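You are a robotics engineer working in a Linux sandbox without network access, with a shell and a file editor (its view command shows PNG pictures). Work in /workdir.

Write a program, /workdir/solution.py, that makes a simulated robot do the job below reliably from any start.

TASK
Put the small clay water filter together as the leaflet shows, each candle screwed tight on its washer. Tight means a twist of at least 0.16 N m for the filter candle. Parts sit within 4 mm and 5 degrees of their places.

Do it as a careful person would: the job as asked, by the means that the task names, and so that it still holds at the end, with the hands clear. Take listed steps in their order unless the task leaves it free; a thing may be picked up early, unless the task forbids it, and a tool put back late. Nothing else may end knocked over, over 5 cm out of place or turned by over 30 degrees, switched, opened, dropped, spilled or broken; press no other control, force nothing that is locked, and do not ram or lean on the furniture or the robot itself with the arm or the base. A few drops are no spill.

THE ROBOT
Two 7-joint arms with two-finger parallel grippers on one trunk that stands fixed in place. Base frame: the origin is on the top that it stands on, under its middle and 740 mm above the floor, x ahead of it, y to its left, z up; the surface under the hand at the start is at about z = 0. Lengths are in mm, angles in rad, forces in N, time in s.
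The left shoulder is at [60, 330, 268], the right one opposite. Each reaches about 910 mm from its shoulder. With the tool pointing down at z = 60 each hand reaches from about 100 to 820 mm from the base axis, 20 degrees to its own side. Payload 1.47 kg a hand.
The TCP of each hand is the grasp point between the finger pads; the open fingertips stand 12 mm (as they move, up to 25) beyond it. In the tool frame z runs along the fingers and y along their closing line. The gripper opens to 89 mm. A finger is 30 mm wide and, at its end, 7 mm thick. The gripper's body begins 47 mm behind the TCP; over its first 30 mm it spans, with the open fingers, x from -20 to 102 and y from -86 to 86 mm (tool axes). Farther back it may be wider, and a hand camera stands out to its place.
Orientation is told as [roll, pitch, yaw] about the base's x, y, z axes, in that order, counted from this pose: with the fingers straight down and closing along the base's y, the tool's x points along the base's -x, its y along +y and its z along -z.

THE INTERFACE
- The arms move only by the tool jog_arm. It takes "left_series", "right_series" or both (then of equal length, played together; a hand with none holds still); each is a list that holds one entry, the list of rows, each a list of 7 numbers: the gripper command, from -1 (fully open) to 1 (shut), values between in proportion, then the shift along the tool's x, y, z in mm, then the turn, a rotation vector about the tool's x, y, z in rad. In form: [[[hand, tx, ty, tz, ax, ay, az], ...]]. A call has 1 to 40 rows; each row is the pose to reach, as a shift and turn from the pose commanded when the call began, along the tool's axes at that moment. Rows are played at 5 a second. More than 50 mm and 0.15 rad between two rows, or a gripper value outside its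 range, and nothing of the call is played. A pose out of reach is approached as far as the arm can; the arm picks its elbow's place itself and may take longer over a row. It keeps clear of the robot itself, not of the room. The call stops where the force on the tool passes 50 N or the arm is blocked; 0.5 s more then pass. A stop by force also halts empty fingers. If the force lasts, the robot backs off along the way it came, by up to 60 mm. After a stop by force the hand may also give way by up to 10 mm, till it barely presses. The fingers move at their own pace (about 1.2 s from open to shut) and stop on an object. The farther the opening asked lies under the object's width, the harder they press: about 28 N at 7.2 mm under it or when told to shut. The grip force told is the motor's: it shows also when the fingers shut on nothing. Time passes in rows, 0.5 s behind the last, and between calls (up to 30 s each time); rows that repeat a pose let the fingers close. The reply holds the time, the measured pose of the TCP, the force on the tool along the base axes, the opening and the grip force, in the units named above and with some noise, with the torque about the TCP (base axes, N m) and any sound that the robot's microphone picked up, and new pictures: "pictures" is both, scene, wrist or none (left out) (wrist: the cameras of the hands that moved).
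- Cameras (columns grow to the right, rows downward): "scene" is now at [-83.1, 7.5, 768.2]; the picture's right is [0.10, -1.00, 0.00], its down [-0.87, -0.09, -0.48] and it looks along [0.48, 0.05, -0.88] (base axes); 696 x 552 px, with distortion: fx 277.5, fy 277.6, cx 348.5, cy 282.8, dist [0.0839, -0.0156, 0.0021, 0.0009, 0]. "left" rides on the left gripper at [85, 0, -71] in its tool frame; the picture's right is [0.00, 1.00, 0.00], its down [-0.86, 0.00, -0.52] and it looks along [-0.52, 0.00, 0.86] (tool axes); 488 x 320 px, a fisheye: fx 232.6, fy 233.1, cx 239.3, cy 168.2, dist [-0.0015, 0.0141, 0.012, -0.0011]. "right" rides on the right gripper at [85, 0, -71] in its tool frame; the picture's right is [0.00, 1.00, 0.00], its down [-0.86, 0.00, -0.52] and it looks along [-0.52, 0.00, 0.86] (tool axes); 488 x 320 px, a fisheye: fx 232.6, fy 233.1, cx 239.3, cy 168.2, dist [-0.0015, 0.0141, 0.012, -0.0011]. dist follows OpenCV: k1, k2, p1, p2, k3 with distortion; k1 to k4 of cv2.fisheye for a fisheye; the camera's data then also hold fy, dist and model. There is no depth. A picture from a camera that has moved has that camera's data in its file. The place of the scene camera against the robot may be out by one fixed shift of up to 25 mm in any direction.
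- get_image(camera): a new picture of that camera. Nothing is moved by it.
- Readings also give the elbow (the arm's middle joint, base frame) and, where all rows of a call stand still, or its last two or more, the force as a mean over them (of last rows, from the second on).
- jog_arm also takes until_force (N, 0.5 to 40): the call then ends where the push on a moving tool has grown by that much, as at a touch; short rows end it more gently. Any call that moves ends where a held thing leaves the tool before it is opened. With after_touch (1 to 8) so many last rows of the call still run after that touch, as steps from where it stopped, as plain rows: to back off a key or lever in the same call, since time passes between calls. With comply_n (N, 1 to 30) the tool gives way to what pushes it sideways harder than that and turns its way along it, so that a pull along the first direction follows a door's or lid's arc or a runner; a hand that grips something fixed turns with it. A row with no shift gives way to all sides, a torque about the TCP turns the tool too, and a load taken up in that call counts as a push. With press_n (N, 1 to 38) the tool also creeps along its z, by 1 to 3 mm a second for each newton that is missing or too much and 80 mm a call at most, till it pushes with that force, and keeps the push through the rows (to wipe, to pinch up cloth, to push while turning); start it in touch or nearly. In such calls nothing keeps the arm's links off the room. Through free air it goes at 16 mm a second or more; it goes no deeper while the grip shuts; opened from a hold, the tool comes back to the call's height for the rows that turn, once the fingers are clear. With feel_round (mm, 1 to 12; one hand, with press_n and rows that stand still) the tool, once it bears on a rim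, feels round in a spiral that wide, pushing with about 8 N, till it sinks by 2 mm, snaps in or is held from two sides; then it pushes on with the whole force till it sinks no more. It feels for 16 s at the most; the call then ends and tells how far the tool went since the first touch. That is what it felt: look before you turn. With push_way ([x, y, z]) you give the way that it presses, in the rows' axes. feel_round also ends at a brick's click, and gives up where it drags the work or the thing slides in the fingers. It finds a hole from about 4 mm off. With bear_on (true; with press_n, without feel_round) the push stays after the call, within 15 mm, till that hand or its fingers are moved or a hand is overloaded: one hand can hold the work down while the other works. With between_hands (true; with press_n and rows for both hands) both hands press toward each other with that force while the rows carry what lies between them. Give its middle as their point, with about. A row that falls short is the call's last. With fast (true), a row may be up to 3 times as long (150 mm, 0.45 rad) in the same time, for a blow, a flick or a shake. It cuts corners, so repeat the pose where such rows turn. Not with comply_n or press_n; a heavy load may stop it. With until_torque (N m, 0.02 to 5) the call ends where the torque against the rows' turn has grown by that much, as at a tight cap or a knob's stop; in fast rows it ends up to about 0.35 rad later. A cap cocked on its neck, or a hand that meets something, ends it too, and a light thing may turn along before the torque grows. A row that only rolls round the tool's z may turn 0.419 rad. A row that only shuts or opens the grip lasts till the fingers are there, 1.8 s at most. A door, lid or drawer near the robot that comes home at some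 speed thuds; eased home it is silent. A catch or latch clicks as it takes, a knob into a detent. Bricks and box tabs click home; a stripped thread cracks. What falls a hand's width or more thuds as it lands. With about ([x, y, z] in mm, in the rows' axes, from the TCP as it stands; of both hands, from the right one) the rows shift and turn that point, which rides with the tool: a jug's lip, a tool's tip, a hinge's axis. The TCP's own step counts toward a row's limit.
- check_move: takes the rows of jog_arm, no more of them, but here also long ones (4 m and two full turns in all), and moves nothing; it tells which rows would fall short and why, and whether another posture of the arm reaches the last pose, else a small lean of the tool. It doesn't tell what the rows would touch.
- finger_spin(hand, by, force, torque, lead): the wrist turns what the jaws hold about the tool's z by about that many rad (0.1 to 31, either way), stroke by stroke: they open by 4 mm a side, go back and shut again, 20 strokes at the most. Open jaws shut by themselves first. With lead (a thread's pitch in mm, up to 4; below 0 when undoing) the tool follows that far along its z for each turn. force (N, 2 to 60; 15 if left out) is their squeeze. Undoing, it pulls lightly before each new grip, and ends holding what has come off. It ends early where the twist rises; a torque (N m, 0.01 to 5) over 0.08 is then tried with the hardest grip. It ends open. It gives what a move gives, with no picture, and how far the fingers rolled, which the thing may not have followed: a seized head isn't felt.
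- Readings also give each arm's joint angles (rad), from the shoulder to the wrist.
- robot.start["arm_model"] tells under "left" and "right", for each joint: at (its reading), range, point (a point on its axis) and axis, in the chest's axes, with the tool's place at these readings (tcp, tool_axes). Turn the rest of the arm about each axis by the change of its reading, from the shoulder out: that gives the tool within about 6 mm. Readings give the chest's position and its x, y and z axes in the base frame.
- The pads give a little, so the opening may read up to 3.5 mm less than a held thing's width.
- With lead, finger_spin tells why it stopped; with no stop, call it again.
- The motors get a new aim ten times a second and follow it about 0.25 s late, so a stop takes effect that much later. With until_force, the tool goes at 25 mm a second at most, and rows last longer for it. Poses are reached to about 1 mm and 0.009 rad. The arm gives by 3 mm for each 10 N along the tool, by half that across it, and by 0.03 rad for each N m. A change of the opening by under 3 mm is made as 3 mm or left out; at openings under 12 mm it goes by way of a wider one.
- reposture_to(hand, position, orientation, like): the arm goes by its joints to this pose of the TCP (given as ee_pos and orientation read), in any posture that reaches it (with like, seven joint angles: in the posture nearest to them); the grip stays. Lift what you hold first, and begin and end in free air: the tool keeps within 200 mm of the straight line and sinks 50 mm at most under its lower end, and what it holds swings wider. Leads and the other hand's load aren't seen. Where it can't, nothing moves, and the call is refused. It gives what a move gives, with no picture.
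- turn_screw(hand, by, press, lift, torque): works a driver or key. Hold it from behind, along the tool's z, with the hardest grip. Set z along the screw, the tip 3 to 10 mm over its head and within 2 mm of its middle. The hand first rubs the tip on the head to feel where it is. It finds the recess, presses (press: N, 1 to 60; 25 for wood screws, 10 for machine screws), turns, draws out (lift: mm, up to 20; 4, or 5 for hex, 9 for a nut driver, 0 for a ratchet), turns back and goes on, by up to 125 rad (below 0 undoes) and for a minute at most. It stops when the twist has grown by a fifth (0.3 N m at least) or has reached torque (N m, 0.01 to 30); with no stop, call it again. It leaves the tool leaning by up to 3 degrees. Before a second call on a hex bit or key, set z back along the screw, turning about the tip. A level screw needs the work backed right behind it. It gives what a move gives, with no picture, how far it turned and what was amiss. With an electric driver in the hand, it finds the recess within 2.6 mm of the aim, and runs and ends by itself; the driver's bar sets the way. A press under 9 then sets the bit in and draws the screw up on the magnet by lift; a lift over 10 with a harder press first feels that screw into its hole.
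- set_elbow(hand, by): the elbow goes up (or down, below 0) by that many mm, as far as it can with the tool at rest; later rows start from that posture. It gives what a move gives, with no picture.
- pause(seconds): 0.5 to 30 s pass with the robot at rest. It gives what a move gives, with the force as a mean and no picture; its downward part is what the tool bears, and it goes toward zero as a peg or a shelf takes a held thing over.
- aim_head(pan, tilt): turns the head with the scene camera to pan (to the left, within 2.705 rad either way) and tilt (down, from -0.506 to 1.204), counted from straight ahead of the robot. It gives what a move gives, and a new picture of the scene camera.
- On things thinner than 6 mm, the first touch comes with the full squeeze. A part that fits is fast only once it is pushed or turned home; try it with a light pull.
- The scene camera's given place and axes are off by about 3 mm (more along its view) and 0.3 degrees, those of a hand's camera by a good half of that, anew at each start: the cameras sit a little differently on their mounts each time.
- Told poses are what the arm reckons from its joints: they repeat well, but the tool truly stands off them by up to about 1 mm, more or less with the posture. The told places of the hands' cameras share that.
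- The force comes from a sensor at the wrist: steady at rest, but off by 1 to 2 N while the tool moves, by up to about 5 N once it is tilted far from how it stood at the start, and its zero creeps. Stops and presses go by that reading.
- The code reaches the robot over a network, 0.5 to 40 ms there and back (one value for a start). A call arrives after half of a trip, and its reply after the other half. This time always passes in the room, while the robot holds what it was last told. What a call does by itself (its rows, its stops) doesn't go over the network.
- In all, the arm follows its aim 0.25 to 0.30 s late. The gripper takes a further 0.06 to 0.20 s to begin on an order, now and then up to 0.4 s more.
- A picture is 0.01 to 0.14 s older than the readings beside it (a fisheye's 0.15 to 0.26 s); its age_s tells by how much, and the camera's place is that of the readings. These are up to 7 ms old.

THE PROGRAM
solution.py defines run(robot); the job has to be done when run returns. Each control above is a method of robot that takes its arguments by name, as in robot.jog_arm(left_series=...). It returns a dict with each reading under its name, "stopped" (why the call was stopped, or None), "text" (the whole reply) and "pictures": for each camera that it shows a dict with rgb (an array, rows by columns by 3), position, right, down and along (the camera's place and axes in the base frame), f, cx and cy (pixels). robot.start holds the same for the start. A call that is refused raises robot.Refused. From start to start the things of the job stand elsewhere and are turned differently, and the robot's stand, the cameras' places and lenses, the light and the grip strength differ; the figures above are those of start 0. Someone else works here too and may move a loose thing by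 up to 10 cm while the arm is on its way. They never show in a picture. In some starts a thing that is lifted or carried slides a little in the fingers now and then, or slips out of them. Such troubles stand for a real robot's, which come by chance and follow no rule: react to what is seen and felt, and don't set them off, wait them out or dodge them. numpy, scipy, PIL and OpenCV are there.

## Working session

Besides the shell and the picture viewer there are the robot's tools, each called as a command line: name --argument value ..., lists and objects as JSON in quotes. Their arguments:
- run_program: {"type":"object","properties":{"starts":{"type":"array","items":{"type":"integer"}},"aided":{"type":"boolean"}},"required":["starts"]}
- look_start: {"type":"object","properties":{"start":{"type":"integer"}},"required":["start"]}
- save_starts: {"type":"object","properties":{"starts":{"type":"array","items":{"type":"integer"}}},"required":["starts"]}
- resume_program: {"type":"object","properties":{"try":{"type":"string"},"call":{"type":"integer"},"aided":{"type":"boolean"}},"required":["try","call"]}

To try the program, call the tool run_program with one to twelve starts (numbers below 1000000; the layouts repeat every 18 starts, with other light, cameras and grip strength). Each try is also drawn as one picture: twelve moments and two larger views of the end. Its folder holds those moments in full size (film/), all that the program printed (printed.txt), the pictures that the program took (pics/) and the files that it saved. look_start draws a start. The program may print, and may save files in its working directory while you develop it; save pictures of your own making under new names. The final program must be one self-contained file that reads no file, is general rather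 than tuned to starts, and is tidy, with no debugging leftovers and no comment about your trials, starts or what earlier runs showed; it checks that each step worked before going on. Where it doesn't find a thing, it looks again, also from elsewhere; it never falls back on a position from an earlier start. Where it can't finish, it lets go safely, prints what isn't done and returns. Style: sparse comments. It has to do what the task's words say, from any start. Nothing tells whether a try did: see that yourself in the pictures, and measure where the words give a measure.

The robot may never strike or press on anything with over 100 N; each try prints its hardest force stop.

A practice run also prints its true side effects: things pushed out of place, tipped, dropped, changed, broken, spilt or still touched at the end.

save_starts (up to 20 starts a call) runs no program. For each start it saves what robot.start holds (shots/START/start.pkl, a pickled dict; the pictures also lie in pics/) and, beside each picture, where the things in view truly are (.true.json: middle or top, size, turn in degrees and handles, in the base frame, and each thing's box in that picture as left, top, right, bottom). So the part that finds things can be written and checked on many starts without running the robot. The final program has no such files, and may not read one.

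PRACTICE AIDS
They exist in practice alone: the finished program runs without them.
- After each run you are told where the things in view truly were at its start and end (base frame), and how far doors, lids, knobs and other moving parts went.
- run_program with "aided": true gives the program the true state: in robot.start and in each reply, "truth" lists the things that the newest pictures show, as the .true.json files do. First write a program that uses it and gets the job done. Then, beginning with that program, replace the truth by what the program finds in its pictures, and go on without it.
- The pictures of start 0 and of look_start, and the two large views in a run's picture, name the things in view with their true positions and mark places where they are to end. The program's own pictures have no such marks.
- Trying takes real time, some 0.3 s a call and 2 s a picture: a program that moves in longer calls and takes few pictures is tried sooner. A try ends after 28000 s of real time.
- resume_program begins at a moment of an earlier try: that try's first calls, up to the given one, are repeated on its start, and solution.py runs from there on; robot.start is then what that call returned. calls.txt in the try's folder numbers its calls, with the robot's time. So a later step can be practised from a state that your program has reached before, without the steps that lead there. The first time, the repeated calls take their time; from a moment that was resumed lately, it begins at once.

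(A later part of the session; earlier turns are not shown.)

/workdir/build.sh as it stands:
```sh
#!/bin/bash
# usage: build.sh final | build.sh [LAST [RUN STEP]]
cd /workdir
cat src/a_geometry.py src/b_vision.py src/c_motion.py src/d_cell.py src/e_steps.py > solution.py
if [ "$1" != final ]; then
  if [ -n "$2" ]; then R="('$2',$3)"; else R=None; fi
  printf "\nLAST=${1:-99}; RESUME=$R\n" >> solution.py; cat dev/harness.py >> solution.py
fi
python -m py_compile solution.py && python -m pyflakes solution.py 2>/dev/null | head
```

View /workdir/tmp/v.png

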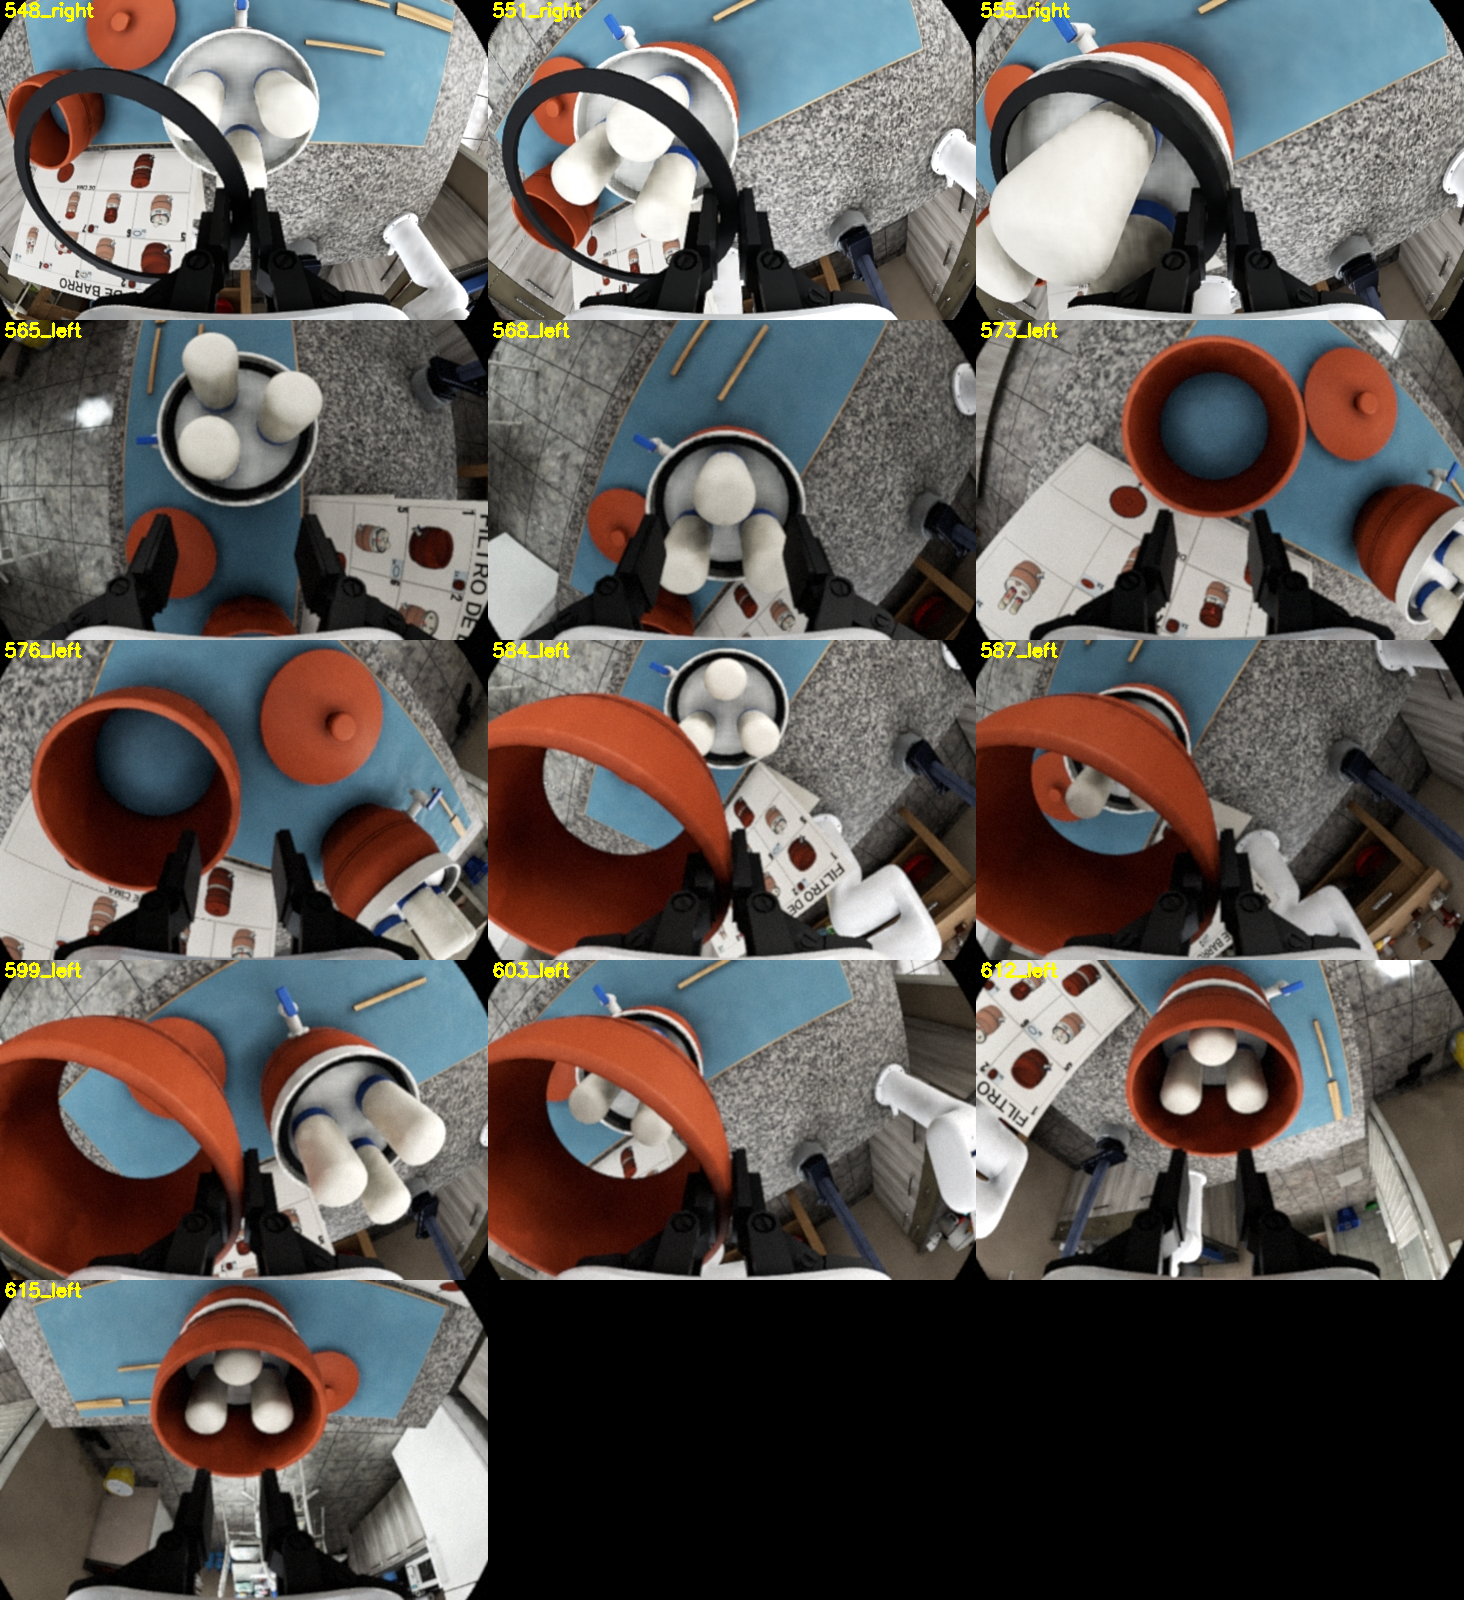

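```bash
cd /workdir; grep -l "go home" runs/04*/log.txt runs/03[5-9]*/log.txt; cat lg.sh; cat dev/harness.py; for r in 044_start218 044_start224 044_start226 044_start229 044_start230; do echo $r; grep -A400 '#### step 11' runs/$r/log.txt | grep -B100 -m1 '#### step 12' | grep -A6 '> lower' | cut -c1-230 | head -8; done
```

```text
runs/041_start104/log.txt
runs/039_start15/log.txt
#!/bin/bash
# lg.sh RUN FROM TO [all]: log lines between call numbers; without "all" plain moves are left out
awk -v a=${2:-0} -v b=${3:-9999} -v all=$4 '$1 ~ /^[0-9]+$/ && $1+0>=a && $1+0<=b && (all!="" || $2!="." || /STOP/)' /workdir/runs/$1*/log.txt | grep -v "find_missing\|> observe\|> align\|> hover\|> let_go" | sed -E "s/STOP stopped in row ([0-9]+).*(force on the tool changed|torque).*/STOP \1/; s/\{'until_//; s/ +/ /g; s/\[ /[/g; s/ \]/]/g" | cut -c1-${W:-150}


# ======== DEV HARNESS (not in the final program)
import pickle, time, os, sys, traceback
np.set_printoptions(precision=1, suppress=True, linewidth=220)
_KIND={'candle plate':'plate','rubber washer':'washer','sealing ring':'ring','upper clay pot':'upper pot','clay lid':'lid','filter candle':'candle','lower clay pot':'lower pot'}
BUDGET=1300; FAILS=7
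class _S: n=0; depth=0; f=None; truth=[]; npic=0; cell=None; cpu=0; fails=0
def _log(*a):
    _S.f.write(f'{_S.n:4d} '+' '*_S.depth+' '.join(str(x) for x in a)+'\n'); _S.f.flush()
def _terr(t):
    best=None
    for x in _S.truth:
        if _KIND.get(x['name'])==t.kind and 'centre' in x:
            c=np.array(x['centre'],float)
            if t.kind=='lower pot': c=c-31*heading(np.radians(x['yaw']-90))
            if best is None or norm(t.middle-c)<norm(best[0]): best=(t.middle-c,x['tilt'],x['yaw'])
    return '' if best is None else f' err{best[0]} tt{best[1]} ty{best[2]}'
def _d(x):
    if isinstance(x,Thing): return f'<{x.kind} {x.middle} tilt {x.tilt:.1f}>'
    if isinstance(x,Arm): return x.hand[0].upper()
    if isinstance(x,View): return f'v{x.no}'
    if isinstance(x,(list,tuple)): return '['+','.join(_d(y) for y in x[:4 if x and isinstance(x[0],View) else 1])+']'
    if isinstance(x,np.ndarray): return str(x) if x.size<=7 else f'a{x.shape}'
    if isinstance(x,float): return f'{x:.3g}'
    return getattr(x,'__name__',None) or (str(x)[:40] if not isinstance(x,functools.partial) else x.func.__name__)
class _Robot:
    def __init__(s,r): s.r=r; s.start=r.start; s.Refused=r.Refused
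    def __getattr__(s,name):
        def call(**k):
            _S.n+=1
            if _S.n>BUDGET or _S.fails>FAILS: raise RuntimeError('dev budget')
            try: rep=getattr(s.r,name)(**k)
            except s.Refused as e:
                _log('  . REFUSED STOP',name,str(e)[:80],np.array(k.get('position',0)),np.array(k.get('like',0)),'from',[a.q for a in _S.cell.arms]); raise
            if rep.get('truth'): _S.truth=rep['truth']
            h=k.get('hand') or ('left' if 'left_series' in k else 'right' if 'right_series' in k else None)
            if h:
                opt={a:b for a,b in k.items() if a.startswith('until')}
                _log(f"  . {name[:3]} {h[0]} t{rep['time_s']:.0f}",np.array(rep[h+'_ee_pos']),'w',rep[h+'_gripper_width'],'g',rep[h+'_grasp_force'],'F',np.array(rep[h+'_contact_force']),'Mz',rep[h+'_moment'][2],f"q7 {rep[h+'_joint angles'][6]:.2f}",*([f"LEAF {g:.0f} q{np.array(rep[h+'_joint angles'])*10}"] if _S.cell.leaflet and (g:=clearance(_S.cell.arms[HANDS.index(h)].chain.link_spheres(np.array(rep[h+'_joint angles'])),[_S.cell.leaflet])[0])<20 else []),opt or '',('STOP '+rep['stopped'][:70]) if rep['stopped'] else '',rep.get('heard') or '')
            elif rep.get('heard'): _log('  . heard',rep['heard'])
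            return rep
        return call
_vinit=View.__init__
def _view_init(s,picture,arm=None):
    _vinit(s,picture,arm); s.no=_S.npic; _S.npic+=1
    c=_S.cell
    pickle.dump({'pic':picture,'hand':arm and arm.hand,'pose':s.pose,'eye':arm and (arm.eye,arm.eye_axes),'width':arm and arm.width,'mount':arm and arm.mount.copy(),'truth':_S.truth,
      'things':[(t.kind,t.p.copy(),t.R.copy()) for t in c.things if not(arm and t is arm.held)],'load':arm and arm.load and (arm.load.kind,arm.load.p,arm.load.R),'leaflet':c.leaflet and (c.leaflet.p,c.leaflet.yaw)},open(f'v{s.no:03d}.pkl','wb'))
View.__init__=_view_init
def _wrap(cls,name,after=None,enter=True):
    f=getattr(cls,name)
    @functools.wraps(f)
    def g(s,*a,**k):
        if name=='check_load': _S.qs=[]
        if name=='recover': _S.fails+=0.3 if 'slipped' in str(a[0]) else 1
        if enter: _log('>',name,*[_d(x) for x in a])
        _S.depth+=1
        try: r=f(s,*a,**k)
        except Failed as e:
            _S.depth-=1; _log('!',name,type(e).__name__,e); raise
        _S.depth-=1
        if after: _log('=',name,after(s,r,*a))
        return r
    setattr(cls,name,g)
_fit=fit
def fit(*a,**k):
    _S.q=q=_fit(*a,**k); _S.qs=getattr(_S,'qs',[])[-30:]+[q]; return q
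_wrap(Cell,'measure',lambda s,r,t,v,*a:f"{r} q{_S.q:.2f} {_d(v)} {_d(t)}{_terr(t)}"+(f' yaw {np.degrees(bearing(t.R[:,0])):.1f} {s.studs_seen}' if t.kind=='plate' else ''),False)
_wrap(Cell,'check_load',lambda s,r,a,*x:f"q{_S.qs[0]:.2f}/{max(_S.qs):.2f} {_d(r)} mid {a.load.middle} axis {a.load.axis*57.3}{_terr(a.carried)}",False)
_wrap(Cell,'calibrate',lambda s,r,a,*x:f"q{_S.q:.2f} {a.mount*[1,1,1,573,573,573]}")
_wrap(Cell,'lower',lambda s,r,a,seat,*x:f"{r} off {a.carried.p-seat.p}",False)
_wrap(Cell,'find_missing',lambda s,r,*a:' '.join(_d(t) for t in s.things),False)
_wrap(Arm,'approach',lambda s,r,p,R,c,*a:f"{p[r[0]]} z{R[r[0]][:,2]*10} x{R[r[0]][:,0]*10} cost {c[r[0]]:.1f} q{r[1]}",False)
_wrap(Arm,'ease_out')
_wrap(Arm,'weight',lambda s,r:f'{r:.2f}',False)
_wrap(Arm,'twisting',lambda s,r,*a:f'{r:.3f} push {s.burden+s.reading("contact_force")[2]:.1f}',False)
for _n in 'pick hover align let_go observe hunt set_aside hand_over'.split(): _wrap(Cell,_n)
for _n in 'look_again make_room lay_ring set_down secure_candles place_plate place_washer tamp mount_candle take_hold screw centre_plate place_ring nudge_ring stack recover withdraw'.split(): _wrap(Job,_n)
_wrap(Job,'check_tap',lambda s,r,a:f'{np.degrees(bearing(s.tap)):.1f}')
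_wrap(Job,'measure_turn',lambda s,r,a:f'{r} {np.degrees(bearing(s.the("plate").R[:,0]))+30:.1f}',False)
_wrap(Job,'find_ring',lambda s,r,a,t:f'q{_S.q:.2f} {_d(t)}{_terr(t)}',False)
def _state(job):
    ix=lambda t:job.things.index(t)
    return dict(things=[(t.kind,t.p,t.R) for t in job.things],mounted=[ix(t) for t in job.mounted],board=job.board and (job.board.centre,bearing(job.board.axes[0])),
      leaflet=job.leaflet and (job.leaflet.p,job.leaflet.yaw),rest={k:v for k,v in job.__dict__.items() if isinstance(v,(np.ndarray,float,int))},
      screwer=job.screwer and job.arms.index(job.screwer),arms=[dict(mount=a.mount,aim=a.aim,opening=a.opening) for a in job.arms],reply={k:v for k,v in job.reply.items() if k not in('pictures','truth')},n=_S.n,npic=_S.npic)
_attempt=Job.attempt
def _att(s,step,*a,**k):
    if _S.depth or getattr(_S,'inside',0): return _attempt(s,step,*a,**k)
    _S.step+=1
    if _S.step<_S.first or _S.step>LAST: return
    pickle.dump(_state(s),open(f'state{_S.step}.pkl','wb')); _log('#### step',_S.step,'call',_S.n,f'cpu {time.process_time():.0f}')
    _S.inside=1
    try: return _attempt(s,step,*a,**k)
    finally: _S.inside=0
Job.attempt=_att
_jinit=Job.__init__
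def _ji(s,robot):
    if RESUME:
        robot.start=pickle.load(open(f'/workdir/runs/{RESUME[0]}/start.pkl','rb'))
    pickle.dump(robot.start,open('start.pkl','wb'))
    _jinit(s,robot); _S.cell=s; _S.step=-1; _S.first=0
    if RESUME:
        d=pickle.load(open(f'/workdir/runs/{RESUME[0]}/state{RESUME[1]}.pkl','rb')); _S.first=RESUME[1]; _S.n=d['n']; _S.npic=d['npic']
        s.things=[Thing(*t) for t in d['things']]; s.mounted=[s.things[i] for i in d['mounted']]; s.board=Board(*d['board']); s.leaflet=d['leaflet'] and Leaflet(*d['leaflet'])
        s.__dict__.update(d['rest']); s.reply=d['reply']; s.screwer=None if d.get('screwer') is None else s.arms[d['screwer']]
        for a,x in zip(s.arms,d['arms']): a.__dict__.update(x)
Job.__init__=_ji
_run=run
def run(robot):
    _S.f=open('log.txt','w')
    try: _run(_Robot(robot))
    except Exception: _log(traceback.format_exc()); print(traceback.format_exc()[-(30 if "dev budget" in traceback.format_exc() else 600):])
    _log('#### end',f'cpu {time.process_time():.0f}')
044_start218
044_start224
044_start226
044_start229
044_start230
```

```bash
cd /workdir; for r in 041_start104 044_start218 044_start224 044_start226 044_start229; do echo $r; awk '/#### step 11/{f=1} /#### step 12/{f=0} f' runs/$r/log.txt | grep 'check_load\|= lower\|until_force.: 4\|= measure.*\(upper\|plate\|lower\)\|!' | sed -E "s/STOP stopped in row ([0-9]+).*(force on the tool changed|torque).*/STOP \1/; s/\{'until_//; s/ +/ /g; s/\[ /[/g" | cut -c1-170 | tail -n +3; done
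```

```text
041_start104
 497 . jog l t860 [530.8 505.5 122. ] w 39.9 g 0.0 F [-0.5 -0.2 -0.2] Mz 0.01 q7 0.23 force': 4} 
 502 = measure True q0.88 [v76] <plate [458.5 165.7 164. ] tilt 0.0> err[2.5 -2.3 0. ] tt0 ty88.0 yaw 61.0 []
 505 = check_load q0.73/0.73 v77 mid [-1. -84.1 38.7] axis [0.9 8.2 -56.7] err[-1.1 -0.3 1.4] tt1 ty55.0
 510 = check_load q0.65/0.65 v78 mid [-0.9 -84.2 44. ] axis [-0.4 6.5 -56.9] err[-1.8 -0.4 -4.1] tt1 ty55.0
 513 . jog l t882 [390.5 125.1 284.8] w 8.4 g 28.1 F [-2.1 -0.3 -4.5] Mz 0.06 q7 -0.57 force': 4} STOP 8
 514 . jog l t884 [390.7 125.2 284.7] w 8.4 g 28.5 F [-2.1 -0.2 -5.4] Mz 0.09 q7 -0.57 force': 4} STOP 3
 514 = lower False off [-0.6 0.3 6.9]
 515 ! set_down Failed the upper pot doesn't go home
 515 ! stack Failed the upper pot doesn't go home
 520 = measure True q0.78 [v79] <plate [457.1 167.6 164. ] tilt 0.0> err[0.1 -0.4 0. ] tt0 ty88.0 yaw 61.0 []
 523 = check_load q0.80/0.80 v80 mid [-1.1 -84. 38.4] axis [0.9 8.4 -56.7] err[-2. -0.5 1.4] tt1 ty85.0
 528 = check_load q0.58/0.58 v81 mid [-0.9 -84.4 44.1] axis [-0.6 6.7 -56.9] err[-1.4 -1.1 -5.1] tt1 ty85.0
 530 . jog l t908 [418.9 98. 275.8] w 8.4 g 27.7 F [0.6 -0.3 -5.6] Mz 0.02 q7 -0.05 force': 4} STOP 12
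 530 = lower True off [-0.1 -0.2 -2.4]
 539 = measure True q0.84 [v82,v83] <upper pot [457.1 166.3 224.5] tilt 0.5> err[0.1 -0.7 -0.5] tt0 ty86.0
 539 = measure True q0.81 [v82,v83] <lower pot [456.4 167.7 84. ] tilt 0.1> err[0.4 -1.3 -1. ] tt0 ty90.0
044_start218
 578 . jog l t968 [524.2 509.2 121.6] w 40.4 g 0.1 F [0.7 -0.3 -0.1] Mz 0.01 q7 -0.04 force': 4} 
 584 = measure True q0.74 [v90] <plate [454.5 169.1 164. ] tilt 0.0> err[-0.5 -0.9 0. ] tt0 ty90.0 yaw -60.1 []
 587 = check_load q0.87/0.87 v91 mid [-1.1 -85.7 36.9] axis [1. 10. -56.4] err[-0.2 -0.5 -0.3] tt0 ty-154.0
 592 . jog l t989 [415.6 101.5 276. ] w 7.2 g 27.1 F [1. 0.1 -5.1] Mz -0.03 q7 -0.11 force': 4} STOP 11
 592 = lower True off [0. -0.1 0.4]
 600 = measure True q0.85 [v92,v93] <upper pot [454.8 169.5 223.6] tilt 0.2> err[-0.2 -0.5 -1.4] tt0 ty-155.0
 600 = measure True q0.88 [v92,v93] <lower pot [455. 169.7 84.2] tilt 0.1> err[-0. -0.9 -0.8] tt0 ty89.0
044_start224
 509 . jog l t910 [474.1 440.7 122.2] w 39.6 g 0.0 F [0.3 0.7 -0.5] Mz 0.0 q7 0.02 force': 4} 
 514 = measure True q0.94 [v73] <plate [454.3 169.5 164. ] tilt 0.0> err[0.3 0.5 0. ] tt0 ty91.0 yaw -58.8 []
 518 = check_load q0.86/0.86 v74 mid [-0.1 -85.7 38.2] axis [0.4 10. -56.4] err[-0.1 0.1 -0.3] tt0 ty-60.0
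 523 . jog l t933 [386.9 208.6 277.2] w 7.6 g 28.3 F [-0.1 0.7 -5.8] Mz 0.01 q7 -1.73 force': 4} STOP 11
 523 = lower True off [0.6 0.1 0.7]
 531 = measure True q0.86 [v75,v76] <upper pot [454.6 168.2 224.2] tilt 0.3> err[-0.4 -0.8 -0.8] tt0 ty-61.0
 531 = measure True q0.79 [v75,v76] <lower pot [454.3 169.2 84.1] tilt 0.1> err[-0.7 0.2 -0.9] tt0 ty90.0
044_start226
 537 . jog l t932 [474.9 440.8 121.9] w 39.4 g 0.0 F [-0.1 -0.3 -0.3] Mz -0.01 q7 0.04 force': 4} 
 542 = measure True q0.94 [v76] <plate [454.5 168.1 164. ] tilt 0.0> err[-0.5 0.1 0. ] tt0 ty91.0 yaw 61.0 []
 546 = check_load q0.87/0.87 v77 mid [0.5 -85.2 37.4] axis [0.7 9.9 -56.4] err[0. -0.9 -0.1] tt0 ty60.0
 550 . jog l t953 [454. 90.2 276.7] w 7.5 g 28.0 F [0. -0.4 -5.1] Mz -0.06 q7 0.42 force': 4} STOP 12
 550 = lower True off [-0.3 -0.4 1. ]
 558 = measure True q0.82 [v78,v79] <upper pot [454.1 168.6 224.1] tilt 0.4> err[-0.9 -0.4 -0.9] tt0 ty60.0
 558 = measure True q0.82 [v78,v79] <lower pot [454.8 169.2 84.6] tilt 0.0> err[-0.2 -0.4 -0.4] tt0 ty89.0
044_start229
 551 . jog l t949 [502.6 470.2 122.2] w 40.0 g 0.0 F [0. -0.2 0.5] Mz 0.0 q7 0.55 force': 4} 
 556 = measure True q0.93 [v75] <plate [452.4 168.2 164. ] tilt 0.0> err[-1.6 0.2 0. ] tt0 ty91.0 yaw 61.1 []
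 560 = check_load q0.89/0.89 v76 mid [-0.4 -85.3 38.6] axis [0.9 10.1 -56.4] err[-0. -0.8 -0.4] tt0 ty30.0
 568 . jog l t975 [452.9 91.3 278.3] w 7.5 g 20.5 F [0.5 -0.8 -4.6] Mz -0.01 q7 0.40 force': 4} STOP 11
 568 = lower True off [-0.2 0.2 0.8]
 576 = measure True q0.88 [v77,v78] <upper pot [453.2 168. 223. ] tilt 0.2> err[-0.8 -1. -2. ] tt0 ty30.0
 576 = measure True q0.78 [v77,v78] <lower pot [452.9 168.7 84.6] tilt 0.1> err[-1.1 -0.8 -0.4] tt0 ty89.0
```

```bash
cd /workdir; cp solution.py tmp/final_045.py; ./build.sh; tail -c 300 solution.py
```

```text
e(x)
Job.__init__=_ji
_run=run
def run(robot):
    _S.f=open('log.txt','w')
    try: _run(_Robot(robot))
    except Exception: _log(traceback.format_exc()); print(traceback.format_exc()[-(30 if "dev budget" in traceback.format_exc() else 600):])
    _log('#### end',f'cpu {time.process_time():.0f}')
```

run_program --starts '[304,308,312,313,314,315,316,317,320,322,323,326]' --aided true

```text
start 304: the program ran to its end; ended at 1038 s after 632 calls; force stops 0; side effects: none; picture: runs/046_start304/film.png
truly, at the start (base frame, mm): candle plate middle [385.0, -161.0, 27.0], turned -7.0 degrees; rubber washer middle [620.0, -242.0, 21.0], turned 90.0 degrees; rubber washer middle [620.0, -186.0, 21.0], turned 90.0 degrees; rubber washer middle [620.0, -130.0, 21.0], turned 90.0 degrees; sealing ring middle [575.0, -15.0, 23.0], turned 90.0 degrees; upper clay pot middle [435.0, 510.0, 71.0], turned 90.0 degrees; clay lid middle [575.0, 355.0, 35.0], turned 90.0 degrees; filter candle middle [628.0, 665.0, 22.0], turned -143.0 degrees; filter candle middle [569.0, 572.0, 34.0], turned -124.0 degrees; filter candle middle [423.0, 328.0, 34.0], turned -1.0 degrees; lower clay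 pot middle [486.0, 170.0, 85.0], turned 90.0 degrees; filter leaflet middle [230.0, 460.0, 133.0], turned 90.0 degrees; filter board middle [505.0, 170.0, 10.0], turned 90.0 degrees
truly, at the end (base frame, mm): candle plate middle [456.0, 171.0, 164.0], turned -29.0 degrees; upper clay pot middle [456.0, 170.0, 225.0], turned -60.0 degrees; clay lid middle [457.0, 169.0, 299.0], turned 60.0 degrees; filter leaflet middle [231.0, 460.0, 133.0], turned 90.0 degrees
the candle slipped out of the hand; trying again
can't make out the candle in the hand; trying again
The filter is put together.

start 308: the program ran to its end; ended at 961 s after 569 calls; force stops 0; side effects: none; picture: runs/046_start308/film.png
truly, at the start (base frame, mm): candle plate middle [435.0, -170.0, 27.0], turned 90.0 degrees; rubber washer middle [620.0, -242.0, 21.0], turned 90.0 degrees; rubber washer middle [620.0, -186.0, 21.0], turned 90.0 degrees; rubber washer middle [620.0, -130.0, 21.0], turned 90.0 degrees; sealing ring middle [575.0, -15.0, 23.0], turned 90.0 degrees; upper clay pot middle [485.0, 578.0, 71.0], turned -95.0 degrees; clay lid middle [575.0, 355.0, 35.0], turned 90.0 degrees; filter candle middle [615.0, 570.0, 58.0], turned 90.0 degrees; filter candle middle [653.0, 654.0, 27.0], turned 166.0 degrees; filter candle middle [273.0, 212.0, 23.0], turned 160.0 degrees; filter leaflet middle [230.0, 460.0, 133.0], turned 90.0 degrees; lower clay pot middle [486.0, 170.0, 85.0], turned 90.0 degrees; filter board middle [505.0, 170.0, 10.0], turned 90.0 degrees
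truly, at the end (base frame, mm): candle plate middle [454.0, 169.0, 164.0], turned 90.0 degrees; upper clay pot middle [455.0, 170.0, 225.0], turned 115.0 degrees; clay lid middle [455.0, 169.0, 299.0], turned 105.0 degrees; filter leaflet middle [230.0, 460.0, 133.0], turned 90.0 degrees
the candle slipped out of the hand; trying again
the upper pot doesn't go home; trying again
The filter is put together.

start 312: the program ran to its end; ended at 977 s after 567 calls; force stops 0; side effects: none; picture: runs/046_start312/film.png
truly, at the start (base frame, mm): candle plate middle [117.0, -145.0, 27.0], turned 45.0 degrees; rubber washer middle [197.0, -327.0, 21.0], turned 45.0 degrees; rubber washer middle [236.0, -287.0, 21.0], turned 45.0 degrees; rubber washer middle [276.0, -247.0, 21.0], turned 45.0 degrees; sealing ring middle [325.0, -134.0, 23.0], turned 45.0 degrees; upper clay pot middle [728.0, 390.0, 68.0], turned -132.0 degrees; clay lid middle [587.0, 127.0, 35.0], turned 45.0 degrees; filter candle middle [687.0, 220.0, 34.0], turned 144.0 degrees; filter candle middle [740.0, 171.0, 34.0], turned -47.0 degrees; filter candle middle [201.0, 61.0, 34.0], turned 173.0 degrees; lower clay pot middle [393.0, 59.0, 85.0], turned 45.0 degrees; filter board middle [407.0, 46.0, 10.0], turned 45.0 degrees; filter leaflet middle [417.0, 445.0, 133.0], turned 45.0 degrees
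truly, at the end (base frame, mm): candle plate middle [372.0, 82.0, 164.0], turned -75.0 degrees; upper clay pot middle [372.0, 82.0, 225.0], turned -87.0 degrees; clay lid middle [372.0, 82.0, 299.0], turned -73.0 degrees; filter leaflet middle [417.0, 445.0, 133.0], turned 45.0 degrees
The filter is put together.

start 313: the program ran to its end; ended at 434 s after 290 calls; force stops 0; side effects: none; picture: runs/046_start313/film.png
truly, at the start (base frame, mm): candle plate middle [117.0, -145.0, 27.0], turned 45.0 degrees; rubber washer middle [197.0, -327.0, 21.0], turned 45.0 degrees; rubber washer middle [236.0, -287.0, 21.0], turned 45.0 degrees; rubber washer middle [276.0, -247.0, 21.0], turned 45.0 degrees; sealing ring middle [325.0, -134.0, 23.0], turned 45.0 degrees; upper clay pot middle [677.0, 377.0, 71.0], turned -138.0 degrees; clay lid middle [587.0, 127.0, 35.0], turned 45.0 degrees; filter candle middle [832.0, 305.0, 22.0], turned -89.0 degrees; filter candle middle [732.0, 202.0, 34.0], turned -132.0 degrees; filter candle middle [505.0, 246.0, 34.0], turned 27.0 degrees; lower clay pot middle [393.0, 59.0, 85.0], turned 45.0 degrees; filter board middle [407.0, 46.0, 10.0], turned 45.0 degrees; filter leaflet middle [411.0, 445.0, 133.0], turned 45.0 degrees
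truly, at the end (base frame, mm): candle plate middle [372.0, 80.0, 164.0], turned -40.0 degrees; rubber washer middle [197.0, -327.0, 21.0], turned 45.0 degrees; rubber washer middle [204.0, -50.0, 14.0], turned 90.0 degrees; rubber washer middle [385.0, 41.0, 163.0], turned 107.0 degrees; sealing ring middle [325.0, -134.0, 23.0], turned 45.0 degrees; upper clay pot middle [677.0, 377.0, 71.0], turned -138.0 degrees; clay lid middle [587.0, 127.0, 35.0], turned 45.0 degrees; filter candle middle [832.0, 305.0, 22.0], turned -89.0 degrees; filter candle middle [733.0, 203.0, 34.0], turned -132.0 degrees; filter candle middle [506.0, 247.0, 34.0], turned 28.0 degrees; lower clay pot middle [393.0, 59.0, 85.0], turned 45.0 degrees; filter board middle [407.0, 46.0, 10.0], turned 45.0 degrees; filter leaflet middle [411.0, 445.0, 133.0], turned 45.0 degrees
the washer slipped out of the hand; trying again
the right hand has no free way in; trying again
the grasp missed the washer; trying again
the washer slipped out of the hand; trying again
the washer doesn't go onto its stud; trying again
the grasp missed the washer; trying again
the grasp missed the washer; trying again
the grasp missed the washer; trying again
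the grasp missed the washer; trying again
^^^^
RuntimeError: dev budget

start 314: the program ran to its end; ended at 1684 s after 1100 calls; force stops 0; side effects: filter seal is still touched; picture: runs/046_start314/film.png
truly, at the start (base frame, mm): candle plate middle [435.0, -170.0, 27.0], turned 90.0 degrees; rubber washer middle [620.0, -242.0, 21.0], turned 90.0 degrees; rubber washer middle [620.0, -186.0, 21.0], turned 90.0 degrees; rubber washer middle [620.0, -130.0, 21.0], turned 90.0 degrees; sealing ring middle [575.0, -15.0, 23.0], turned 90.0 degrees; upper clay pot middle [435.0, 510.0, 71.0], turned 90.0 degrees; clay lid middle [575.0, 355.0, 35.0], turned 90.0 degrees; filter candle middle [595.0, 536.0, 34.0], turned 41.0 degrees; filter candle middle [580.0, 721.0, 22.0], turned -40.0 degrees; filter candle middle [306.0, 167.0, 22.0], turned -11.0 degrees; lower clay pot middle [486.0, 170.0, 85.0], turned 90.0 degrees; filter leaflet middle [230.0, 460.0, 133.0], turned 90.0 degrees
truly, at the end (base frame, mm): candle plate middle [302.0, 53.0, 23.0], turned 81.0 degrees; sealing ring middle [320.0, -330.0, 348.0], turned 180.0 degrees; upper clay pot middle [435.0, 510.0, 71.0], turned 90.0 degrees; clay lid middle [575.0, 355.0, 35.0], turned 90.0 degrees; filter candle middle [323.0, 86.0, 72.0], turned -53.0 degrees; filter candle middle [256.0, 59.0, 64.0], turned -138.0 degrees; filter candle middle [312.0, 14.0, 70.0], turned 89.0 degrees; filter leaflet middle [231.0, 460.0, 133.0], turned 90.0 degrees; yellow t-shirt middle [12.0, 546.0, 32.0], its own corners (two of the hem, then the upper outer ends) [[91.0, 550.0, 1.0], [19.0, 542.0, 1.0], [-37.0, 644.0, 1.0], [67.0, 469.0, 1.0]], the middle of its top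 edge [-72.0, 569.0, 5.0], 20% lying open
can't make out the ring in the hand; trying again
the ring slipped out of the hand; trying again
the ring isn't where it was; trying again
can't find the ring; trying again
can't find the ring; trying again
can't find the ring; trying again
can't find the ring; trying again
can't find the ring; trying again
^^^^
RuntimeError: dev budget

start 315: the program ran to its end; ended at 947 s after 556 calls; force stops 0; side effects: none; picture: runs/046_start315/film.png
truly, at the start (base frame, mm): candle plate middle [117.0, -145.0, 27.0], turned 45.0 degrees; rubber washer middle [197.0, -327.0, 21.0], turned 45.0 degrees; rubber washer middle [236.0, -287.0, 21.0], turned 45.0 degrees; rubber washer middle [276.0, -247.0, 21.0], turned 45.0 degrees; sealing ring middle [325.0, -134.0, 23.0], turned 45.0 degrees; upper clay pot middle [598.0, 336.0, 71.0], turned 45.0 degrees; clay lid middle [587.0, 127.0, 35.0], turned 45.0 degrees; filter candle middle [848.0, 292.0, 22.0], turned -7.0 degrees; filter candle middle [742.0, 201.0, 34.0], turned 90.0 degrees; filter candle middle [464.0, 274.0, 34.0], turned 102.0 degrees; filter leaflet middle [418.0, 457.0, 133.0], turned 44.0 degrees; yellow t-shirt middle [324.0, 660.0, 32.0], its own corners (two of the hem, then the upper outer ends) [[383.0, 607.0, 1.0], [326.0, 653.0, 1.0], [358.0, 765.0, 1.0], [308.0, 567.0, 1.0]], the middle of its top edge [280.0, 736.0, 5.0], 20% lying open
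truly, at the end (base frame, mm): candle plate middle [372.0, 83.0, 164.0], turned -75.0 degrees; upper clay pot middle [372.0, 83.0, 225.0], turned 15.0 degrees; clay lid middle [371.0, 82.0, 299.0], turned -45.0 degrees; filter leaflet middle [418.0, 457.0, 133.0], turned 44.0 degrees
The filter is put together.

start 316: the program ran to its end; ended at 989 s after 571 calls; force stops 0; side effects: none; picture: runs/046_start316/film.png
truly, at the start (base frame, mm): candle plate middle [375.0, -174.0, 27.0], turned 70.0 degrees; rubber washer middle [620.0, -242.0, 21.0], turned 90.0 degrees; rubber washer middle [620.0, -186.0, 21.0], turned 90.0 degrees; rubber washer middle [620.0, -130.0, 21.0], turned 90.0 degrees; sealing ring middle [575.0, -15.0, 23.0], turned 90.0 degrees; upper clay pot middle [435.0, 510.0, 71.0], turned 90.0 degrees; clay lid middle [575.0, 355.0, 35.0], turned 90.0 degrees; filter candle middle [648.0, 518.0, 34.0], turned -129.0 degrees; filter candle middle [557.0, 650.0, 27.0], turned 9.0 degrees; filter candle middle [432.0, 329.0, 34.0], turned 23.0 degrees; lower clay pot middle [486.0, 170.0, 85.0], turned 90.0 degrees; filter board middle [505.0, 170.0, 10.0], turned 90.0 degrees; filter leaflet middle [222.0, 481.0, 133.0], turned 91.0 degrees
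truly, at the end (base frame, mm): candle plate middle [455.0, 168.0, 164.0], turned 90.0 degrees; upper clay pot middle [455.0, 169.0, 225.0], turned 75.0 degrees; clay lid middle [455.0, 169.0, 299.0], turned 105.0 degrees; filter leaflet middle [222.0, 481.0, 133.0], turned 91.0 degrees
The filter is put together.

start 317: the program ran to its end; ended at 966 s after 577 calls; force stops 0; side effects: none; picture: runs/046_start317/film.png
truly, at the start (base frame, mm): candle plate middle [117.0, -145.0, 27.0], turned 45.0 degrees; rubber washer middle [197.0, -327.0, 21.0], turned 45.0 degrees; rubber washer middle [236.0, -287.0, 21.0], turned 45.0 degrees; rubber washer middle [276.0, -247.0, 21.0], turned 45.0 degrees; sealing ring middle [325.0, -134.0, 23.0], turned 45.0 degrees; upper clay pot middle [598.0, 336.0, 71.0], turned 45.0 degrees; clay lid middle [587.0, 127.0, 35.0], turned 45.0 degrees; filter candle middle [818.0, 237.0, 34.0], turned -85.0 degrees; filter candle middle [766.0, 359.0, 22.0], turned 31.0 degrees; filter candle middle [431.0, 226.0, 34.0], turned -146.0 degrees; lower clay pot middle [393.0, 59.0, 85.0], turned 45.0 degrees; filter board middle [407.0, 46.0, 10.0], turned 45.0 degrees; filter leaflet middle [413.0, 446.0, 133.0], turned 44.0 degrees
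truly, at the end (base frame, mm): candle plate middle [371.0, 81.0, 164.0], turned -75.0 degrees; upper clay pot middle [371.0, 82.0, 225.0], turned -15.0 degrees; clay lid middle [371.0, 81.0, 299.0], turned -45.0 degrees; filter leaflet middle [413.0, 446.0, 133.0], turned 44.0 degrees
The filter is put together.

start 320: the program ran to its end; ended at 1547 s after 1036 calls; force stops 0; side effects: filter candle0 on the floor; picture: runs/046_start320/film.png
truly, at the start (base frame, mm): candle plate middle [435.0, -170.0, 27.0], turned 90.0 degrees; rubber washer middle [620.0, -242.0, 21.0], turned 90.0 degrees; rubber washer middle [620.0, -186.0, 21.0], turned 90.0 degrees; rubber washer middle [620.0, -130.0, 21.0], turned 90.0 degrees; sealing ring middle [575.0, -15.0, 23.0], turned 90.0 degrees; upper clay pot middle [474.0, 562.0, 71.0], turned 160.0 degrees; clay lid middle [575.0, 355.0, 35.0], turned 90.0 degrees; filter candle middle [641.0, 742.0, 22.0], turned -74.0 degrees; filter candle middle [660.0, 478.0, 34.0], turned 179.0 degrees; filter candle middle [425.0, 383.0, 34.0], turned 144.0 degrees; lower clay pot middle [486.0, 170.0, 85.0], turned 90.0 degrees; filter leaflet middle [223.0, 445.0, 133.0], turned 89.0 degrees; filter board middle [505.0, 170.0, 10.0], turned 90.0 degrees
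truly, at the end (base frame, mm): candle plate middle [454.0, 171.0, 164.0], turned 109.0 degrees; rubber washer middle [413.0, 157.0, 163.0], turned 166.0 degrees; sealing ring middle [575.0, -15.0, 23.0], turned 90.0 degrees; upper clay pot middle [474.0, 562.0, 71.0], turned 159.0 degrees; clay lid middle [575.0, 355.0, 35.0], turned 90.0 degrees; filter candle middle [814.0, 1506.0, -718.0], turned -45.0 degrees; filter candle middle [485.0, 143.0, 210.0], turned 124.0 degrees; filter candle middle [462.0, 212.0, 210.0], turned -143.0 degrees; filter leaflet middle [223.0, 445.0, 133.0], turned 90.0 degrees; yellow t-shirt middle [12.0, 546.0, 32.0], its own corners (two of the hem, then the upper outer ends) [[91.0, 550.0, 1.0], [19.0, 542.0, 1.0], [-37.0, 644.0, 1.0], [67.0, 469.0, 1.0]], the middle of its top edge [-72.0, 569.0, 5.0], 20% lying open
the candle slipped out of the hand; trying again
the candle isn't where it was; trying again
the candle isn't where it was; trying again
can't find the candle; trying again
can't find the candle; trying again
can't find the candle; trying again
can't find the candle; trying again
can't find the candle; trying again
^^^^
RuntimeError: dev budget

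start 322: the program ran to its end; ended at 1026 s after 579 calls; force stops 0; side effects: none; picture: runs/046_start322/film.png
truly, at the start (base frame, mm): candle plate middle [385.0, -161.0, 27.0], turned -7.0 degrees; rubber washer middle [620.0, -242.0, 21.0], turned 90.0 degrees; rubber washer middle [620.0, -186.0, 21.0], turned 90.0 degrees; rubber washer middle [620.0, -130.0, 21.0], turned 90.0 degrees; sealing ring middle [575.0, -15.0, 23.0], turned 90.0 degrees; upper clay pot middle [435.0, 510.0, 71.0], turned 90.0 degrees; clay lid middle [575.0, 355.0, 35.0], turned 90.0 degrees; filter candle middle [628.0, 665.0, 22.0], turned -143.0 degrees; filter candle middle [569.0, 572.0, 34.0], turned -123.0 degrees; filter candle middle [423.0, 328.0, 34.0], turned -1.0 degrees; lower clay pot middle [486.0, 170.0, 85.0], turned 90.0 degrees; filter leaflet middle [230.0, 460.0, 133.0], turned 90.0 degrees; filter board middle [505.0, 170.0, 10.0], turned 90.0 degrees
truly, at the end (base frame, mm): candle plate middle [457.0, 171.0, 164.0], turned -31.0 degrees; upper clay pot middle [456.0, 172.0, 225.0], turned 15.0 degrees; clay lid middle [457.0, 172.0, 299.0], turned 105.0 degrees; filter leaflet middle [231.0, 460.0, 133.0], turned 90.0 degrees
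The filter is put together.

start 323: the program ran to its end; ended at 1509 s after 1026 calls; force stops 0; side effects: filter candle1 on the floor; picture: runs/046_start323/film.png
truly, at the start (base frame, mm): candle plate middle [435.0, -170.0, 27.0], turned 90.0 degrees; rubber washer middle [620.0, -242.0, 21.0], turned 90.0 degrees; rubber washer middle [620.0, -186.0, 21.0], turned 90.0 degrees; rubber washer middle [620.0, -130.0, 21.0], turned 90.0 degrees; sealing ring middle [575.0, -15.0, 23.0], turned 90.0 degrees; upper clay pot middle [435.0, 510.0, 71.0], turned 90.0 degrees; clay lid middle [575.0, 355.0, 35.0], turned 90.0 degrees; filter candle middle [640.0, 565.0, 34.0], turned -136.0 degrees; filter candle middle [567.0, 608.0, 34.0], turned -49.0 degrees; filter candle middle [411.0, 314.0, 34.0], turned -31.0 degrees; lower clay pot middle [486.0, 170.0, 85.0], turned 90.0 degrees; filter leaflet middle [221.0, 441.0, 133.0], turned 91.0 degrees; filter board middle [505.0, 170.0, 10.0], turned 90.0 degrees
truly, at the end (base frame, mm): candle plate middle [453.0, 170.0, 164.0], turned 106.0 degrees; rubber washer middle [412.0, 159.0, 163.0], turned 176.0 degrees; sealing ring middle [575.0, -15.0, 23.0], turned 90.0 degrees; upper clay pot middle [429.0, 481.0, 71.0], turned 90.0 degrees; clay lid middle [575.0, 355.0, 35.0], turned 90.0 degrees; filter candle middle [463.0, 211.0, 210.0], turned 142.0 degrees; filter candle middle [483.0, 141.0, 210.0], turned 130.0 degrees; filter leaflet middle [221.0, 441.0, 133.0], turned 91.0 degrees; yellow t-shirt middle [12.0, 546.0, 32.0], its own corners (two of the hem, then the upper outer ends) [[91.0, 550.0, 1.0], [19.0, 542.0, 1.0], [-37.0, 644.0, 1.0], [67.0, 469.0, 1.0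]], the middle of its top edge [-72.0, 569.0, 5.0], 20% lying open
the candle isn't where it was; trying again
the candle isn't where it was; trying again
the candle won't stay put; trying again
the candle isn't where it was; trying again
can't find the candle; trying again
can't find the candle; trying again
can't find the candle; trying again
can't find the candle; trying again
^^^^
RuntimeError: dev budget

start 326: the program ran to its end; ended at 976 s after 575 calls; force stops 0; side effects: none; picture: runs/046_start326/film.png
truly, at the start (base frame, mm): candle plate middle [435.0, -170.0, 27.0], turned 90.0 degrees; rubber washer middle [620.0, -242.0, 21.0], turned 90.0 degrees; rubber washer middle [620.0, -186.0, 21.0], turned 90.0 degrees; rubber washer middle [620.0, -130.0, 21.0], turned 90.0 degrees; sealing ring middle [575.0, -15.0, 23.0], turned 90.0 degrees; upper clay pot middle [485.0, 578.0, 71.0], turned -95.0 degrees; clay lid middle [575.0, 355.0, 35.0], turned 90.0 degrees; filter candle middle [615.0, 570.0, 58.0], turned 90.0 degrees; filter candle middle [653.0, 654.0, 27.0], turned 166.0 degrees; filter candle middle [273.0, 212.0, 23.0], turned 160.0 degrees; lower clay pot middle [486.0, 170.0, 85.0], turned 90.0 degrees; filter leaflet middle [230.0, 460.0, 133.0], turned 90.0 degrees; filter board middle [505.0, 170.0, 10.0], turned 90.0 degrees
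truly, at the end (base frame, mm): candle plate middle [455.0, 170.0, 164.0], turned 91.0 degrees; upper clay pot middle [455.0, 169.0, 225.0], turned 86.0 degrees; clay lid middle [454.0, 170.0, 299.0], turned 90.0 degrees; filter leaflet middle [230.0, 460.0, 133.0], turned 90.0 degrees
The filter is put together.
```

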